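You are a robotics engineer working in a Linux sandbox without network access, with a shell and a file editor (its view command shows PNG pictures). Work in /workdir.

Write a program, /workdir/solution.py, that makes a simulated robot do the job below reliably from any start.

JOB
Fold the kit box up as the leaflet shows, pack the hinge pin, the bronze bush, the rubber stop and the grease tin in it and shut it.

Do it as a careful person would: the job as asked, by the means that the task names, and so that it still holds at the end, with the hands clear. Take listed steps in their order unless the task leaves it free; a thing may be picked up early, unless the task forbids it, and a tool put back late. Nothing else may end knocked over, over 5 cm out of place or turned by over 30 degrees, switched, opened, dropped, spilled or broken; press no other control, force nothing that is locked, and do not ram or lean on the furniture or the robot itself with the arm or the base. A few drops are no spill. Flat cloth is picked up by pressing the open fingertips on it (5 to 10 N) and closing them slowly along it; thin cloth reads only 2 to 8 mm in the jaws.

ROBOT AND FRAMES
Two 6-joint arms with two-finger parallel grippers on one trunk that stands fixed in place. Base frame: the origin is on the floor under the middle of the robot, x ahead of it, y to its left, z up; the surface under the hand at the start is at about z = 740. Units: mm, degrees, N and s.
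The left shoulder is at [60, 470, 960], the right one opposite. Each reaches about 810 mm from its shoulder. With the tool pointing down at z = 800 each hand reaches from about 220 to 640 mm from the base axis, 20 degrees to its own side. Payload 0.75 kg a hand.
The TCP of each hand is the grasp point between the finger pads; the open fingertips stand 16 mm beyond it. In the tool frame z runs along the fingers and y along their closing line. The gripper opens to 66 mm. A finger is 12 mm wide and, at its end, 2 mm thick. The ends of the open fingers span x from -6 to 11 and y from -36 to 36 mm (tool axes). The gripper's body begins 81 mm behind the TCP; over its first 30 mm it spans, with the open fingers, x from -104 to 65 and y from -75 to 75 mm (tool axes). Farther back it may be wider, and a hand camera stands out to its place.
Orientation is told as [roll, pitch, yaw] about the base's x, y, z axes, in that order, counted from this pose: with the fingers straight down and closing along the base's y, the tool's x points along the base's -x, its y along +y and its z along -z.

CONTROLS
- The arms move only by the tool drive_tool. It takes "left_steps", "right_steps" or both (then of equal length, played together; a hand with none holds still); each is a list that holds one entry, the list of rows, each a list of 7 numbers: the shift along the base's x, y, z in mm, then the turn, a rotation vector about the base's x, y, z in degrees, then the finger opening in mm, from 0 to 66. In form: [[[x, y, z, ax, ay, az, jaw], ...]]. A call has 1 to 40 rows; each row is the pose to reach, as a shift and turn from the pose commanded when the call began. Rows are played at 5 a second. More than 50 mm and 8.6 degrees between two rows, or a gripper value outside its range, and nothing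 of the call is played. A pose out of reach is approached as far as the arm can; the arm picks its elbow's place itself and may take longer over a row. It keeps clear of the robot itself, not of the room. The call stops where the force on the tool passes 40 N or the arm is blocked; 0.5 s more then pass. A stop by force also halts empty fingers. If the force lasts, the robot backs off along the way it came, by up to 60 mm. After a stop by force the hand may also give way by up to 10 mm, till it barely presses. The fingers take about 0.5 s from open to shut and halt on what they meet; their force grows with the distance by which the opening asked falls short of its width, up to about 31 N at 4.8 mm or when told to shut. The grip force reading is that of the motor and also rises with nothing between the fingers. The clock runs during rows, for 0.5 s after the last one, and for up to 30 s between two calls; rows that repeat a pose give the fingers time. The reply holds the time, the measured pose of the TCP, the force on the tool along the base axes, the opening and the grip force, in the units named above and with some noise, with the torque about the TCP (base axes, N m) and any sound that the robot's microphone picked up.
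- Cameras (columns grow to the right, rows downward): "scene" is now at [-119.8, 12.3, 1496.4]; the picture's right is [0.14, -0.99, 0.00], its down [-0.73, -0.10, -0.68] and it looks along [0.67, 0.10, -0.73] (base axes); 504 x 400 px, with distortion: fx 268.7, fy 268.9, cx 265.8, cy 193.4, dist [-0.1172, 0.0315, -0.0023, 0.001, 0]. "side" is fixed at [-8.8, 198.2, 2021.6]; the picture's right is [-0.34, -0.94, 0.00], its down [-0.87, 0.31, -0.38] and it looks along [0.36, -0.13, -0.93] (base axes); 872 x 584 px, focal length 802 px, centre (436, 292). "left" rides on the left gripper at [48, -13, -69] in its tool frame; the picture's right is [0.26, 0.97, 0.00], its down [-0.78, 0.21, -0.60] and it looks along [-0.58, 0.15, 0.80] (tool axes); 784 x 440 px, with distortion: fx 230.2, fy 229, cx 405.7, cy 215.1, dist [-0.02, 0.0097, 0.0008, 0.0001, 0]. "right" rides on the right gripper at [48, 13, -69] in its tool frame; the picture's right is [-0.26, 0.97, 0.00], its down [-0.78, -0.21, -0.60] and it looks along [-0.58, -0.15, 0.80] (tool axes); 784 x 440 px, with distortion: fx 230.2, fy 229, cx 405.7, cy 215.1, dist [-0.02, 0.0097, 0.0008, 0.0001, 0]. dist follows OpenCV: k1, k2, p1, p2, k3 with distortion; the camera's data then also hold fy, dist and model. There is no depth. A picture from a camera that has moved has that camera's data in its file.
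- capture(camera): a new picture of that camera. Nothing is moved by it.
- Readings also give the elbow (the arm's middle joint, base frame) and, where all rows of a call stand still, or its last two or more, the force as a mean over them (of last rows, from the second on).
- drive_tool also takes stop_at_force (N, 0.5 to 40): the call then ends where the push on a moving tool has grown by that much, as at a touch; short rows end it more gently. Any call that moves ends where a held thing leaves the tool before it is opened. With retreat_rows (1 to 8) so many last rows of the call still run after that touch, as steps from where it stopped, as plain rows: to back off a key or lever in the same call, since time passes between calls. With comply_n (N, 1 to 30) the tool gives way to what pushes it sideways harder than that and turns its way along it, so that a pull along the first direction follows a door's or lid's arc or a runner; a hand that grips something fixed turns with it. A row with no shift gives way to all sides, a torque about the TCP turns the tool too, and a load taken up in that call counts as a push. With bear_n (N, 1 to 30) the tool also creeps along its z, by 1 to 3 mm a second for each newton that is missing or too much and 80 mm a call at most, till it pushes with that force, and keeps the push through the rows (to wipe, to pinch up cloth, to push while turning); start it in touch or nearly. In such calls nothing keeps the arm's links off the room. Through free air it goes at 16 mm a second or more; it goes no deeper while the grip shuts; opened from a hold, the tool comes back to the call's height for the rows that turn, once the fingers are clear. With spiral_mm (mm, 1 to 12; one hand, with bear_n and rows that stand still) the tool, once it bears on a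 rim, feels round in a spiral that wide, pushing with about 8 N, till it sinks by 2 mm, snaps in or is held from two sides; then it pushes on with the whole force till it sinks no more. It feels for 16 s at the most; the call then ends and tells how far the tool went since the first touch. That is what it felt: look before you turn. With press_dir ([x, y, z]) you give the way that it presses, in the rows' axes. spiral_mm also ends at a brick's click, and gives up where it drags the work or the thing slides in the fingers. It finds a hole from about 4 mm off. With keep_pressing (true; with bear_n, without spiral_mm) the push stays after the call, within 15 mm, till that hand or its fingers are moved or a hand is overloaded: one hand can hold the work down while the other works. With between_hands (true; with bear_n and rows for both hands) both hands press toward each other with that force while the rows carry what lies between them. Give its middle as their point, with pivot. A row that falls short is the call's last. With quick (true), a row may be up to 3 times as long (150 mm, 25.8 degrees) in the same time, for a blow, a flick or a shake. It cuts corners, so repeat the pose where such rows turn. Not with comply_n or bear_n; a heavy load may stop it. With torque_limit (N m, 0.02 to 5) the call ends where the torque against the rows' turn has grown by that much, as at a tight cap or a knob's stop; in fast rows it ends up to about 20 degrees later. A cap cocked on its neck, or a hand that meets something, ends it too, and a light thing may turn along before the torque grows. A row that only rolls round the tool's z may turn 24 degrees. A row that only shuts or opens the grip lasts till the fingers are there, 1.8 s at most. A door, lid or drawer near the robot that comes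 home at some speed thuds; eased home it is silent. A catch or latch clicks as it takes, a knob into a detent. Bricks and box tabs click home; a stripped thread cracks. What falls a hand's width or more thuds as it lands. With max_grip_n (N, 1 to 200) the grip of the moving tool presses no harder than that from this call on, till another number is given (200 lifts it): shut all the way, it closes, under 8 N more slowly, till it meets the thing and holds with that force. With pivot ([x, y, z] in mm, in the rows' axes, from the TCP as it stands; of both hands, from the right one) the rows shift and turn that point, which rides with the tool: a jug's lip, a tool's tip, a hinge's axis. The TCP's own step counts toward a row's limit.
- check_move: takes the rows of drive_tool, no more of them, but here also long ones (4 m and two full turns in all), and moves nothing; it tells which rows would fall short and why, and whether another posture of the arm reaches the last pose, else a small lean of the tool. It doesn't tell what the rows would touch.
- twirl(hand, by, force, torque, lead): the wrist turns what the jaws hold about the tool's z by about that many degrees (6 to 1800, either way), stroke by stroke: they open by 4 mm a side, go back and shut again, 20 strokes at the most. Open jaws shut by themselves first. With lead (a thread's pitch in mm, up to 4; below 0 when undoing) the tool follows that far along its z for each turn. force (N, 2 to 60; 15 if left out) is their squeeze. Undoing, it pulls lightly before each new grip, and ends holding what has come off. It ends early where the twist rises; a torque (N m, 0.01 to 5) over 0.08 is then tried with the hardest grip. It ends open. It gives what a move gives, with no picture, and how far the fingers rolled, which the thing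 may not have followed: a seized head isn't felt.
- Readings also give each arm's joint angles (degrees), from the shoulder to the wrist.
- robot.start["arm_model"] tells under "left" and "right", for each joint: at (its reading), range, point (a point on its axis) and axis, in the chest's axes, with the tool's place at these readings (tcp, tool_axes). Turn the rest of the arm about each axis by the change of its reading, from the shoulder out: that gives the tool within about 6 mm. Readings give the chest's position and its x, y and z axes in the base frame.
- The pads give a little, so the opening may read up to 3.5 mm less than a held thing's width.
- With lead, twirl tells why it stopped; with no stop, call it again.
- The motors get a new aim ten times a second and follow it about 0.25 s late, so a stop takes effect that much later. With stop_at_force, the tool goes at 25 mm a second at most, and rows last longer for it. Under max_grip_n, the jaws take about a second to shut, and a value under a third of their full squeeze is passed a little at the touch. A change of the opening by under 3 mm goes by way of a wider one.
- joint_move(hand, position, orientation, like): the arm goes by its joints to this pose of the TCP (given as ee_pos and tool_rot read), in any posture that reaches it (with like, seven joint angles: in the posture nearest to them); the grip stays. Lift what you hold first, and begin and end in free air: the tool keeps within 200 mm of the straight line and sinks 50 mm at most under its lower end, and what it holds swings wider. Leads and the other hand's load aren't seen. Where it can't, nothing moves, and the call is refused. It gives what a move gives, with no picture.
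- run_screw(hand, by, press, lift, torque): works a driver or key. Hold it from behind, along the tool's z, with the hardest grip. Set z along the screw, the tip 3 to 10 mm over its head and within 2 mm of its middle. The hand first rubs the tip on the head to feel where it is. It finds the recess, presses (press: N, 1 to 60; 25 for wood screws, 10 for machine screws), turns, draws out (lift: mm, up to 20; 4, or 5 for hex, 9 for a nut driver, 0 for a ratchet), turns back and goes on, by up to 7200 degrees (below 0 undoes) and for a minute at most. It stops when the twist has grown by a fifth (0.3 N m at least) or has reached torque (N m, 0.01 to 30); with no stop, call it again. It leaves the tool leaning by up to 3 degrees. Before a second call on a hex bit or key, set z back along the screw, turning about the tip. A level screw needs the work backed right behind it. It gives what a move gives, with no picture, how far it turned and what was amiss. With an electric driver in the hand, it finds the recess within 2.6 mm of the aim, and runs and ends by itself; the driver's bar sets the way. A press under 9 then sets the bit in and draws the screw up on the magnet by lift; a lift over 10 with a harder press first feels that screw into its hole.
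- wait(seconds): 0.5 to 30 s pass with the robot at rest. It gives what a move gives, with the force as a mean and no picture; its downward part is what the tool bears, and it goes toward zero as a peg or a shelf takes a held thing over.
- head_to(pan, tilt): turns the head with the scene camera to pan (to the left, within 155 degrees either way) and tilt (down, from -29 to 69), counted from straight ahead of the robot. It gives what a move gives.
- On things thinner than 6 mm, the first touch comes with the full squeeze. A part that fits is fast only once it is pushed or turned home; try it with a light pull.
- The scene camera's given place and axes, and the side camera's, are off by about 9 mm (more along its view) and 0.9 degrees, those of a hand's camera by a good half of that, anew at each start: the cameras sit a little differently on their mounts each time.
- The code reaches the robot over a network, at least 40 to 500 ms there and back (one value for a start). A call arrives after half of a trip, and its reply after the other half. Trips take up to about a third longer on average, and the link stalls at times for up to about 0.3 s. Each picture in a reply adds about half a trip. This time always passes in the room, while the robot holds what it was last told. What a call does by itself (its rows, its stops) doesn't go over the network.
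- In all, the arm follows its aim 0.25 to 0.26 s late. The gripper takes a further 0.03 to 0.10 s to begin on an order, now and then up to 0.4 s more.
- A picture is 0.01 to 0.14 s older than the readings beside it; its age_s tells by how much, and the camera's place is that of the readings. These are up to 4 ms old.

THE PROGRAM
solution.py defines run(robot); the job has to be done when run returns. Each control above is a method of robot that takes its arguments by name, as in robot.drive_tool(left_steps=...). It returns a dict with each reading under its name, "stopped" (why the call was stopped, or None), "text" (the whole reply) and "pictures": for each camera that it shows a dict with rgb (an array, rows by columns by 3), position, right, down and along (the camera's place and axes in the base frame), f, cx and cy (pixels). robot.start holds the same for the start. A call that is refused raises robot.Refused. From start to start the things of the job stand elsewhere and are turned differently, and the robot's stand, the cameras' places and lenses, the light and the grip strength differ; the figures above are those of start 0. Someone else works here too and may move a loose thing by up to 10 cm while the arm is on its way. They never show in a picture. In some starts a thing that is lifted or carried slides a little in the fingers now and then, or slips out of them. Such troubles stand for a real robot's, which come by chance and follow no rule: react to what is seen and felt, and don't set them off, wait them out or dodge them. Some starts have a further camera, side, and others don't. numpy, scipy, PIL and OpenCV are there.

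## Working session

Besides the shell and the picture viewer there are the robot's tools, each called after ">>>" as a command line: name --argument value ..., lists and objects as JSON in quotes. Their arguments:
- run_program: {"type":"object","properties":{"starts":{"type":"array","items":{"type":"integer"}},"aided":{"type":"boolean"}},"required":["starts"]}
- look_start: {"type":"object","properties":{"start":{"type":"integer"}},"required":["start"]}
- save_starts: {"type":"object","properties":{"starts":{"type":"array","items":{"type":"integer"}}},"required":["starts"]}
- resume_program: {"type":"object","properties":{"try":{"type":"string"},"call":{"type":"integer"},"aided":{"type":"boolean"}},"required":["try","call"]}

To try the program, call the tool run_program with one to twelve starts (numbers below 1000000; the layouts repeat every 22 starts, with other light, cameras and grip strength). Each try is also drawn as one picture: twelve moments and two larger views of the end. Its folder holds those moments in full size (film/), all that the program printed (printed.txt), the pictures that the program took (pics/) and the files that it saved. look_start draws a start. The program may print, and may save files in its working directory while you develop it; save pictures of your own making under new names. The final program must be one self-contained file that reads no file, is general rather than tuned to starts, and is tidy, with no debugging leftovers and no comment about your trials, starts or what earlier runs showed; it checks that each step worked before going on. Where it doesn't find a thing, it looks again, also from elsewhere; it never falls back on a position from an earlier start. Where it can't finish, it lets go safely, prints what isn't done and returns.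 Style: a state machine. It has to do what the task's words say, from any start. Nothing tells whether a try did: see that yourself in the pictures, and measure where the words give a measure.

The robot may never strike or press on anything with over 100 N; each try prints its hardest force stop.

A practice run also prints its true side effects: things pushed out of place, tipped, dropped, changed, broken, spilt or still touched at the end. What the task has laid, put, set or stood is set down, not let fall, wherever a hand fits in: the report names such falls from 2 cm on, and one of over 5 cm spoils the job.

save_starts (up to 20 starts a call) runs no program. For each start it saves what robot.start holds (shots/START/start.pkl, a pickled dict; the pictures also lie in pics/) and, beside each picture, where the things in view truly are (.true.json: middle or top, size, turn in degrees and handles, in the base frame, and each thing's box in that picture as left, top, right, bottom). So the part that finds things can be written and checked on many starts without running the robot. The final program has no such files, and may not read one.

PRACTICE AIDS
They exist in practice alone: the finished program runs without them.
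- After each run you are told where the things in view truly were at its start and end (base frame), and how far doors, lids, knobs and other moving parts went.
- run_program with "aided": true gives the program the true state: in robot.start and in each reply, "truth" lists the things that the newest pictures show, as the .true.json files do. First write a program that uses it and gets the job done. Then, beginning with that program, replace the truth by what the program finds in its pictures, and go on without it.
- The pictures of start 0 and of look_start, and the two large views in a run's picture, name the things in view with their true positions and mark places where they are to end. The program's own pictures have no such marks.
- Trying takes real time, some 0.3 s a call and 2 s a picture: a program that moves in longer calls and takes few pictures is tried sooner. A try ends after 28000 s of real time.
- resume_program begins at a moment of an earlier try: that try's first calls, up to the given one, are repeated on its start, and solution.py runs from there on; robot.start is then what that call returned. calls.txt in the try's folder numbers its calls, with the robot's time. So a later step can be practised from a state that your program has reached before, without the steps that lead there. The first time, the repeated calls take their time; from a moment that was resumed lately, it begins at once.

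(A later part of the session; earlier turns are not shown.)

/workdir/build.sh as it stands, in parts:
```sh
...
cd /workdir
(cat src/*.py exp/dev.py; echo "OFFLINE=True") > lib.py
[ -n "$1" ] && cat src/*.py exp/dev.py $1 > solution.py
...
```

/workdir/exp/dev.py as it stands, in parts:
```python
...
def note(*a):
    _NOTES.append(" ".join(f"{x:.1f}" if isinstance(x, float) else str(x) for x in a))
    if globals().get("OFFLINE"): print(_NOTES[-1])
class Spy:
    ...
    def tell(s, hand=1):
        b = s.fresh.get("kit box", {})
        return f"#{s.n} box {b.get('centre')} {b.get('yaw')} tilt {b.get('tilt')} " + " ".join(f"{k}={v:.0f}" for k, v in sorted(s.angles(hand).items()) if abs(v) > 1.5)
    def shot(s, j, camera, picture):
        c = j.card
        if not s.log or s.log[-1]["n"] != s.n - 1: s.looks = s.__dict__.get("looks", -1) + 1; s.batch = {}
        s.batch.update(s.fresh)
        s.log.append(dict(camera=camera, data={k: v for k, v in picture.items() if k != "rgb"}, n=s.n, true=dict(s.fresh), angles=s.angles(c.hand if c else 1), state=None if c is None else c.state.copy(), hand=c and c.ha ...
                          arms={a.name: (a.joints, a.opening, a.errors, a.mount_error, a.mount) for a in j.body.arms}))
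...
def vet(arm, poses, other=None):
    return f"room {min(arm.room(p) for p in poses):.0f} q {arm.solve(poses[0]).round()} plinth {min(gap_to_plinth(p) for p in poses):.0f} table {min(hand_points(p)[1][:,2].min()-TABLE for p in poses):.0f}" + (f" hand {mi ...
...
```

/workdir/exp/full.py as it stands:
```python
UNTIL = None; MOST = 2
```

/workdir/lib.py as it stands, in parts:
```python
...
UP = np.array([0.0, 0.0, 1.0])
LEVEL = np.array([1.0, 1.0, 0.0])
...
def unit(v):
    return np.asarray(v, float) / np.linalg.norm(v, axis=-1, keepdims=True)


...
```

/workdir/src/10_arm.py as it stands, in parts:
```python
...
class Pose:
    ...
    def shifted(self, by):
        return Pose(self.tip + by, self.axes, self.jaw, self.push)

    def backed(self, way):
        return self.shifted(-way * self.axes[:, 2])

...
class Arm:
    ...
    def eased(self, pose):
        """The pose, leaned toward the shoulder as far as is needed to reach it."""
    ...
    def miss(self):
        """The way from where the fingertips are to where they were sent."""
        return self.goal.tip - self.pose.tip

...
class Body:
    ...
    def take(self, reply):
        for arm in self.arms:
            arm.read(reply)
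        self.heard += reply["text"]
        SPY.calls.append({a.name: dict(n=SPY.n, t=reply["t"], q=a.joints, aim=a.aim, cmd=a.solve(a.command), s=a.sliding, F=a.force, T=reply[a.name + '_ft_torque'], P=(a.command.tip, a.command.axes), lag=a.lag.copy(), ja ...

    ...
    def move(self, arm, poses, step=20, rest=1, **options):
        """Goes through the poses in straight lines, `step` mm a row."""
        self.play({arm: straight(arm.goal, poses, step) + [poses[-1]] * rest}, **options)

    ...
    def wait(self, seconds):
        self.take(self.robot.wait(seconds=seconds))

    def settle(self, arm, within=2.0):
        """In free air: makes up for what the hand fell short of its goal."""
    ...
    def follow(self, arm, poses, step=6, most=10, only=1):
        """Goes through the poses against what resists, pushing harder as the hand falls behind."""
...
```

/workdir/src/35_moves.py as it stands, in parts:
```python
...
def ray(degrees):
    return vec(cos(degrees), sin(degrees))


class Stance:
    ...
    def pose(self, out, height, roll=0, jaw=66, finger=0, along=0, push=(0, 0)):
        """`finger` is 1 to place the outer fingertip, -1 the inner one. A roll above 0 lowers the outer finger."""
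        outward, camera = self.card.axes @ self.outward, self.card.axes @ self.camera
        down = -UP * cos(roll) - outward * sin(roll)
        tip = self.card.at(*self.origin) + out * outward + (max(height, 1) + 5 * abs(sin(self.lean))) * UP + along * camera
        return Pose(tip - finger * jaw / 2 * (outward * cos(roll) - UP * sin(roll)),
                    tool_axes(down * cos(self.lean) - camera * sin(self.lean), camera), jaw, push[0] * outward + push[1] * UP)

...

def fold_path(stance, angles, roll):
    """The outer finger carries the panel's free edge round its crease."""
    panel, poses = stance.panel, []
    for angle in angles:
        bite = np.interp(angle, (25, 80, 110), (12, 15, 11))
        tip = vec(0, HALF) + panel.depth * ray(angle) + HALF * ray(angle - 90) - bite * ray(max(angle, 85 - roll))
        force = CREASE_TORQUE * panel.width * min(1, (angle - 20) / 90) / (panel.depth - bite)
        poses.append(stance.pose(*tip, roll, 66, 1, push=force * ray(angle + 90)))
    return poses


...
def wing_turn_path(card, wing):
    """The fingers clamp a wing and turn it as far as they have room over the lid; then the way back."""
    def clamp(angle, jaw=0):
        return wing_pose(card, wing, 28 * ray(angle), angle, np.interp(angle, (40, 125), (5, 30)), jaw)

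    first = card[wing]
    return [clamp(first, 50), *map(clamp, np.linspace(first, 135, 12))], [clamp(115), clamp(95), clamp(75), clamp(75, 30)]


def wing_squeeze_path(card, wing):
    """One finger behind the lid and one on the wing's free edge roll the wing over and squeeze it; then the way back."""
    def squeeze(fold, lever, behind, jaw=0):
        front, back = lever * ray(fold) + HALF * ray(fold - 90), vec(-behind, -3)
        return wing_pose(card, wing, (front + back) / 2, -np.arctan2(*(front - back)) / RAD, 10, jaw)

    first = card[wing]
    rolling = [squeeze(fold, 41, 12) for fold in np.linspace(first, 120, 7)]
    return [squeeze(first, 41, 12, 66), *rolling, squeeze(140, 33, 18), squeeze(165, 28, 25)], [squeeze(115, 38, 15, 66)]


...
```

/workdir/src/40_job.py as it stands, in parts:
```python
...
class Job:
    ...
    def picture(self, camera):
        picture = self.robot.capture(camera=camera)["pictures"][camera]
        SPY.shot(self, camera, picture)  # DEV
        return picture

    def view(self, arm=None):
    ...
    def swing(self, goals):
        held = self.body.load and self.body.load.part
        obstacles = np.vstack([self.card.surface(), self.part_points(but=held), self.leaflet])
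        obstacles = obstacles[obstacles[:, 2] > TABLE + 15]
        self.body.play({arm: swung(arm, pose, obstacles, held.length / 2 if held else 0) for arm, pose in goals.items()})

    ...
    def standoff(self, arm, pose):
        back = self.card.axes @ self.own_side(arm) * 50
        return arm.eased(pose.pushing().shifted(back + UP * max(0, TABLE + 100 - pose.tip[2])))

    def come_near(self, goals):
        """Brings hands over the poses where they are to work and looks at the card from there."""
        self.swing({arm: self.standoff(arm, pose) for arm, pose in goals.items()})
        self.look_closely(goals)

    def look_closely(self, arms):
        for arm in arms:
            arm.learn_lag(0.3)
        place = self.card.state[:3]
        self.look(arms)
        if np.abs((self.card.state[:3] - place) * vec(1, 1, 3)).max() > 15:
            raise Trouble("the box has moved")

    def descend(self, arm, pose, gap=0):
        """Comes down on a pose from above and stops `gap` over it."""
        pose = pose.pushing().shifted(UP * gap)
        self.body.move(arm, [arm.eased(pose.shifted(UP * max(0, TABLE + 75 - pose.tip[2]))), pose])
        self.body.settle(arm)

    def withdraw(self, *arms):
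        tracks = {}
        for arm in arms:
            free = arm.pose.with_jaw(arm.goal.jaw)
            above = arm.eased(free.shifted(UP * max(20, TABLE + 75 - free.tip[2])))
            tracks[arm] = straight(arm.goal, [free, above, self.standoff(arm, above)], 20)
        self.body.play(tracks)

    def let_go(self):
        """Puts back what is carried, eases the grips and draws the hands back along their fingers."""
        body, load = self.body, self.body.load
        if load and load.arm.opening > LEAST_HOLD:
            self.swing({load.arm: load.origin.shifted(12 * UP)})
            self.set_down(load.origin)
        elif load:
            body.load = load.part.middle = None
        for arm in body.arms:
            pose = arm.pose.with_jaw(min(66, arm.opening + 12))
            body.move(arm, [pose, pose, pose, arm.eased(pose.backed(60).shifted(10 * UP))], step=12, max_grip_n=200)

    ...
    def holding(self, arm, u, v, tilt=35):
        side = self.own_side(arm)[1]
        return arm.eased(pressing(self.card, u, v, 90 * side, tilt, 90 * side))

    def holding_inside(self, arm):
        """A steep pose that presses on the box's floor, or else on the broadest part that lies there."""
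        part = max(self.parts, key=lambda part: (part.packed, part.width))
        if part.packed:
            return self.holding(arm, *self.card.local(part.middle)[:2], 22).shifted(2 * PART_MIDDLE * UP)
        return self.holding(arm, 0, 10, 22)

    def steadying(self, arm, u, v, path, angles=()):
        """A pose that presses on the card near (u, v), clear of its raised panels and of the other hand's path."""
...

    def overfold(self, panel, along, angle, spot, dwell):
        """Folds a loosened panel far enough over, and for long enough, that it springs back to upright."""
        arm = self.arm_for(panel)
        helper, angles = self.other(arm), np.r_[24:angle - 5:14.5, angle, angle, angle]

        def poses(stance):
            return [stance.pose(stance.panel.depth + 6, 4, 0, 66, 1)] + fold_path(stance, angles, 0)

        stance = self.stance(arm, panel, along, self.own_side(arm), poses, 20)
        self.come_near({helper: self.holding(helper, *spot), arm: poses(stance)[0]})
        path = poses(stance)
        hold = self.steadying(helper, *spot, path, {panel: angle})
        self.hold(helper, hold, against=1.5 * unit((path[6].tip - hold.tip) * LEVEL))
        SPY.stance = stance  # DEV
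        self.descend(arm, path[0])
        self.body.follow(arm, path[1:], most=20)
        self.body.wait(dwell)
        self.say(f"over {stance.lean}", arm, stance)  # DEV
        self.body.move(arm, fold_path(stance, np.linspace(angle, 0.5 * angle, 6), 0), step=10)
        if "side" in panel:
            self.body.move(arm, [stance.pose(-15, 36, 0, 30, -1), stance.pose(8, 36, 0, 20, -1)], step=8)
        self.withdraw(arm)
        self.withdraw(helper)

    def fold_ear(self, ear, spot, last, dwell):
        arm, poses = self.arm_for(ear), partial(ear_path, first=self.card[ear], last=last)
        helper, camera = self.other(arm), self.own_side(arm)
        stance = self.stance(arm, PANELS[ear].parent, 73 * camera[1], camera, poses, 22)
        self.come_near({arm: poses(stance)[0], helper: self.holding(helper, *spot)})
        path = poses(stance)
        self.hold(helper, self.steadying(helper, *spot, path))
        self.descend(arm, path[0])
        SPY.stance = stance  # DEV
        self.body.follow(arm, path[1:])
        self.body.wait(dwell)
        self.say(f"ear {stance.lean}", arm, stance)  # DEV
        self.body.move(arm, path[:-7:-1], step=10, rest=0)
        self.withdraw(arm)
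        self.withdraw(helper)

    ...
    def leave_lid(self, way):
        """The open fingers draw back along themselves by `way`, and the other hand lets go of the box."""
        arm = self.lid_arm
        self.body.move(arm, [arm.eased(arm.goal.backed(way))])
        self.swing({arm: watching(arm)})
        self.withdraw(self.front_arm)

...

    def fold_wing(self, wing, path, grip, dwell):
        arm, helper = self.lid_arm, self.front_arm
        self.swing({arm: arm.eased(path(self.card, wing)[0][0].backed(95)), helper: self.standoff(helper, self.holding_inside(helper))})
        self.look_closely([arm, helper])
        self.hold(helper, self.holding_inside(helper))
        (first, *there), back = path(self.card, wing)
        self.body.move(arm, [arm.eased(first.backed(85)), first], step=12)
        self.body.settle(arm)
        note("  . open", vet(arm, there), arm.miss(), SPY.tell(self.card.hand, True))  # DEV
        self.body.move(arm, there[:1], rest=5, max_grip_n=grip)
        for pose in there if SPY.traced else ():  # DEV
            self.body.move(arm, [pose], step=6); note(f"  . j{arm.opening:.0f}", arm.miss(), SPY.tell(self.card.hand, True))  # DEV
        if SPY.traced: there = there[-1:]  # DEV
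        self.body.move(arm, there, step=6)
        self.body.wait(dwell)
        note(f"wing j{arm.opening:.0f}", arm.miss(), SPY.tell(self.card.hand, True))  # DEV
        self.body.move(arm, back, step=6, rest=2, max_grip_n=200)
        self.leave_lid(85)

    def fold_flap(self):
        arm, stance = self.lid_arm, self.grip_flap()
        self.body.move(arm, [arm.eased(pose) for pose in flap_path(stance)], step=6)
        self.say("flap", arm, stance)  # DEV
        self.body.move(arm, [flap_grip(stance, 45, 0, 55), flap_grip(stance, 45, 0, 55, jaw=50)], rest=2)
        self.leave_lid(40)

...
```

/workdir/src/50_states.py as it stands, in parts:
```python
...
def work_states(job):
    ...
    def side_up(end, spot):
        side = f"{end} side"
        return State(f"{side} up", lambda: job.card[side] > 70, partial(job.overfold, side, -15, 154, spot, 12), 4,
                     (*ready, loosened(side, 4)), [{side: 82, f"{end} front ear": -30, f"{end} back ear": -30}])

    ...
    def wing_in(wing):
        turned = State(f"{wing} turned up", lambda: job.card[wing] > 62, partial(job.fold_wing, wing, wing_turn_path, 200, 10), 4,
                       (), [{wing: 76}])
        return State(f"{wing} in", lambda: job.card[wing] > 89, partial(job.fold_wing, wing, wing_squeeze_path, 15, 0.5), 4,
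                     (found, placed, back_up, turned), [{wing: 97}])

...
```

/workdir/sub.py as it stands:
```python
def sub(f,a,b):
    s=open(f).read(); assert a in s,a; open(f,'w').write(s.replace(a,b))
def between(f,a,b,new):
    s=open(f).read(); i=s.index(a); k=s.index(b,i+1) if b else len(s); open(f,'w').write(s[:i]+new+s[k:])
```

```bash
cd /workdir && python3 - <<'E'
from sub import *
between('src/40_job.py','    def overfold(self','    def fold_ear(','''    def fold_side(self, side, spot):
        """Folds a loosened side far enough over, and for long enough, that it springs back to upright."""
        arm, helper, last = self.front_arm, self.lid_arm, 154

        def poses(stance):
            return [stance.pose(stance.panel.depth + 6, 4, 0, 66, 1)] + side_path(stance, np.r_[24:last - 5:14.5, last, last, last])

        stance = self.stance(arm, side, -15, -V, poses, 20)
        self.come_near({helper: self.holding(helper, *spot), arm: poses(stance)[0]})
        path = poses(stance)
        hold = self.steadying(helper, *spot, path, {side: last})
        self.hold(helper, hold, against=1.5 * unit((path[6].tip - hold.tip) * LEVEL))
        SPY.stance = stance  # DEV
        self.descend(arm, path[0])
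        self.body.follow(arm, path[1:], most=20)
        self.body.wait(12)
        self.say(f"over {stance.lean}", arm, stance)  # DEV
        self.body.move(arm, side_path(stance, np.linspace(last, last / 2, 6)), step=10)
        self.body.move(arm, [stance.pose(-15, 36, 0, 30, -1), stance.pose(8, 36, 0, 20, -1)], step=8)
        self.withdraw(arm)
        self.withdraw(helper)

''')
sub('src/35_moves.py','def fold_path(stance, angles, roll):\n    """The outer finger carries the panel\'s free','def side_path(stance, angles):\n    """The outer finger carries a side\'s free')
sub('src/35_moves.py','ray(max(angle, 85 - roll))','ray(max(angle, 85))')
sub('src/35_moves.py','stance.pose(*tip, roll, 66, 1, push=force','stance.pose(*tip, 0, 66, 1, push=force')
sub('src/50_states.py','partial(job.overfold, side, -15, 154, spot, 12)','partial(job.fold_side, side, spot)')
sub('src/50_states.py','wing_turn_path, 200, 10)','wing_turn_path, 10)')
sub('src/50_states.py','wing_squeeze_path, 15, 0.5)','wing_squeeze_path, 1.5)')
between('src/40_job.py','    def fold_wing(self','    def fold_flap(','''    def fold_wing(self, wing, path, dwell):
        """One hand holds the box down and the other goes along `path` at a wing of the raised lid."""
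        arm, helper = self.lid_arm, self.front_arm
        first, _, _ = path(self.card, wing)
        self.swing({arm: arm.eased(first.backed(95)), helper: self.standoff(helper, self.holding_inside(helper))})
        self.look_closely([arm, helper])
        first, there, back = path(self.card, wing)
        self.hold(helper, self.holding_inside(helper))
        self.body.move(arm, [arm.eased(first.backed(85)), first], step=12)
        self.body.settle(arm)
        note("open", vet(arm, there), arm.miss(), f"est {self.card[wing]:.0f} {self.card['back']:.0f} {self.card['lid']:.0f}", SPY.tell(self.card.hand, True))  # DEV
        self.body.move(arm, there[:1], rest=5)
        note(f"shut j{arm.opening:.0f}", arm.miss(), SPY.tell(self.card.hand, True))  # DEV
        self.body.move(arm, there, step=6)
        self.body.wait(dwell)
        note(f"wing j{arm.opening:.0f}", arm.miss(), SPY.tell(self.card.hand, True))  # DEV
        self.body.move(arm, back, step=6, rest=2)
        self.leave_lid(85)

''')
sub('src/35_moves.py','''over the lid; then the way back."""''','''over the lid.

    Gives the open pose at the start, the way there and the way back."""''')
sub('src/35_moves.py','return [clamp(first, 50), *map(clamp, np.linspace(first, 135, 12))], [','return clamp(first, 50), [*map(clamp, np.linspace(first, 135, 12))], [')
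sub('src/35_moves.py','and squeeze it; then the way back."""','and squeeze it flat."""')
sub('src/35_moves.py','return [squeeze(first, 41, 12, 66), *rolling,','return squeeze(first, 41, 12, 66), [*rolling,')
sub('src/40_job.py','pose.backed(60).shifted(10 * UP)','pose.backed(80).shifted(10 * UP)')
sub('src/40_job.py','''        picture = self.robot.capture(camera=camera)["pictures"][camera]
        SPY.shot(self, camera, picture)  # DEV
        return picture
''','''        return self.robot.capture(camera=camera)["pictures"][camera]
''')
open('exp/dev.py','a').write('''
def _picture(j, camera, take=Job.picture):
    p = take(j, camera); SPY.shot(j, camera, p); return p
Job.picture = _picture
''')
E
./build.sh exp/full.py && sed -n '/^def work_states/,/^class Machine/p' src/50_states.py
```

```text
def work_states(job):
    """The states in their order. `needs` are states that must still hold, `expected` the folds that acting may leave."""
    found = State("parts found", lambda: all(part.middle is not None for part in job.parts), job.search, 3)
    placed = State("box within reach", job.in_place, job.bring_to_place, 6)
    ready = (found, State("room made for folding", lambda: not job.in_the_way(), job.make_room, 10), placed)

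    def loosened(panel, slack=0):
        *how, least = PINCHES[panel]
        return State(f"{panel} loosened", lambda: job.card.slope(panel) > least - slack, partial(job.loosen, panel, *how), 7,
                     ready, [{panel: least + 4}])

    def side_up(end, spot):
        side = f"{end} side"
        return State(f"{side} up", lambda: job.card[side] > 70, partial(job.fold_side, side, spot), 4,
                     (*ready, loosened(side, 4)), [{side: 82, f"{end} front ear": -30, f"{end} back ear": -30}])

    def ear_in(ear):
        *how, least = EARS[ear]
        return State(f"{ear} in", lambda: job.card[ear] > least, partial(job.fold_ear, ear, *how), 4, ready, [{ear: least + 8}])

    back_up = State("back wall up", lambda: job.card["back"] > 25, job.raise_back, 4, (*ready, loosened("flap", 4)), BACK_RAISED)

    def wing_in(wing):
        turned = State(f"{wing} turned up", lambda: job.card[wing] > 62, partial(job.fold_wing, wing, wing_turn_path, 10), 4,
                       (), [{wing: 76}])
        return State(f"{wing} in", lambda: job.card[wing] > 89, partial(job.fold_wing, wing, wing_squeeze_path, 1.5), 4,
                     (found, placed, back_up, turned), [{wing: 97}])

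    def packed(part):
        return State(f"{part.name} packed", lambda: part.packed, partial(job.pack, part), 10, (found, placed))

    return [State("card found", lambda: job.card_seen, job.survey, 3),
            *map(loosened, PINCHES),
            side_up("near", (45, 35)), side_up("far", (-40, 35)),
            *map(ear_in, EARS),
            State("front wall locked", lambda: job.locked, job.lock_front, 4, (*ready, loosened("inner", 4)), [FRONT_SPRUNG, RIM_CREASED]),
            back_up, wing_in("near wing"), wing_in("far wing"),
            State("flap in", lambda: job.card["flap"] > 38, job.fold_flap, 4, (found, placed, back_up), [{"flap": 52}]),
            *map(packed, job.parts),
            State("lid shut", lambda: job.seen_shut, job.shut, 4, (placed, back_up), [LID_SHUT, LID_AJAR, LID_SPRUNG])]


class Machine:
```

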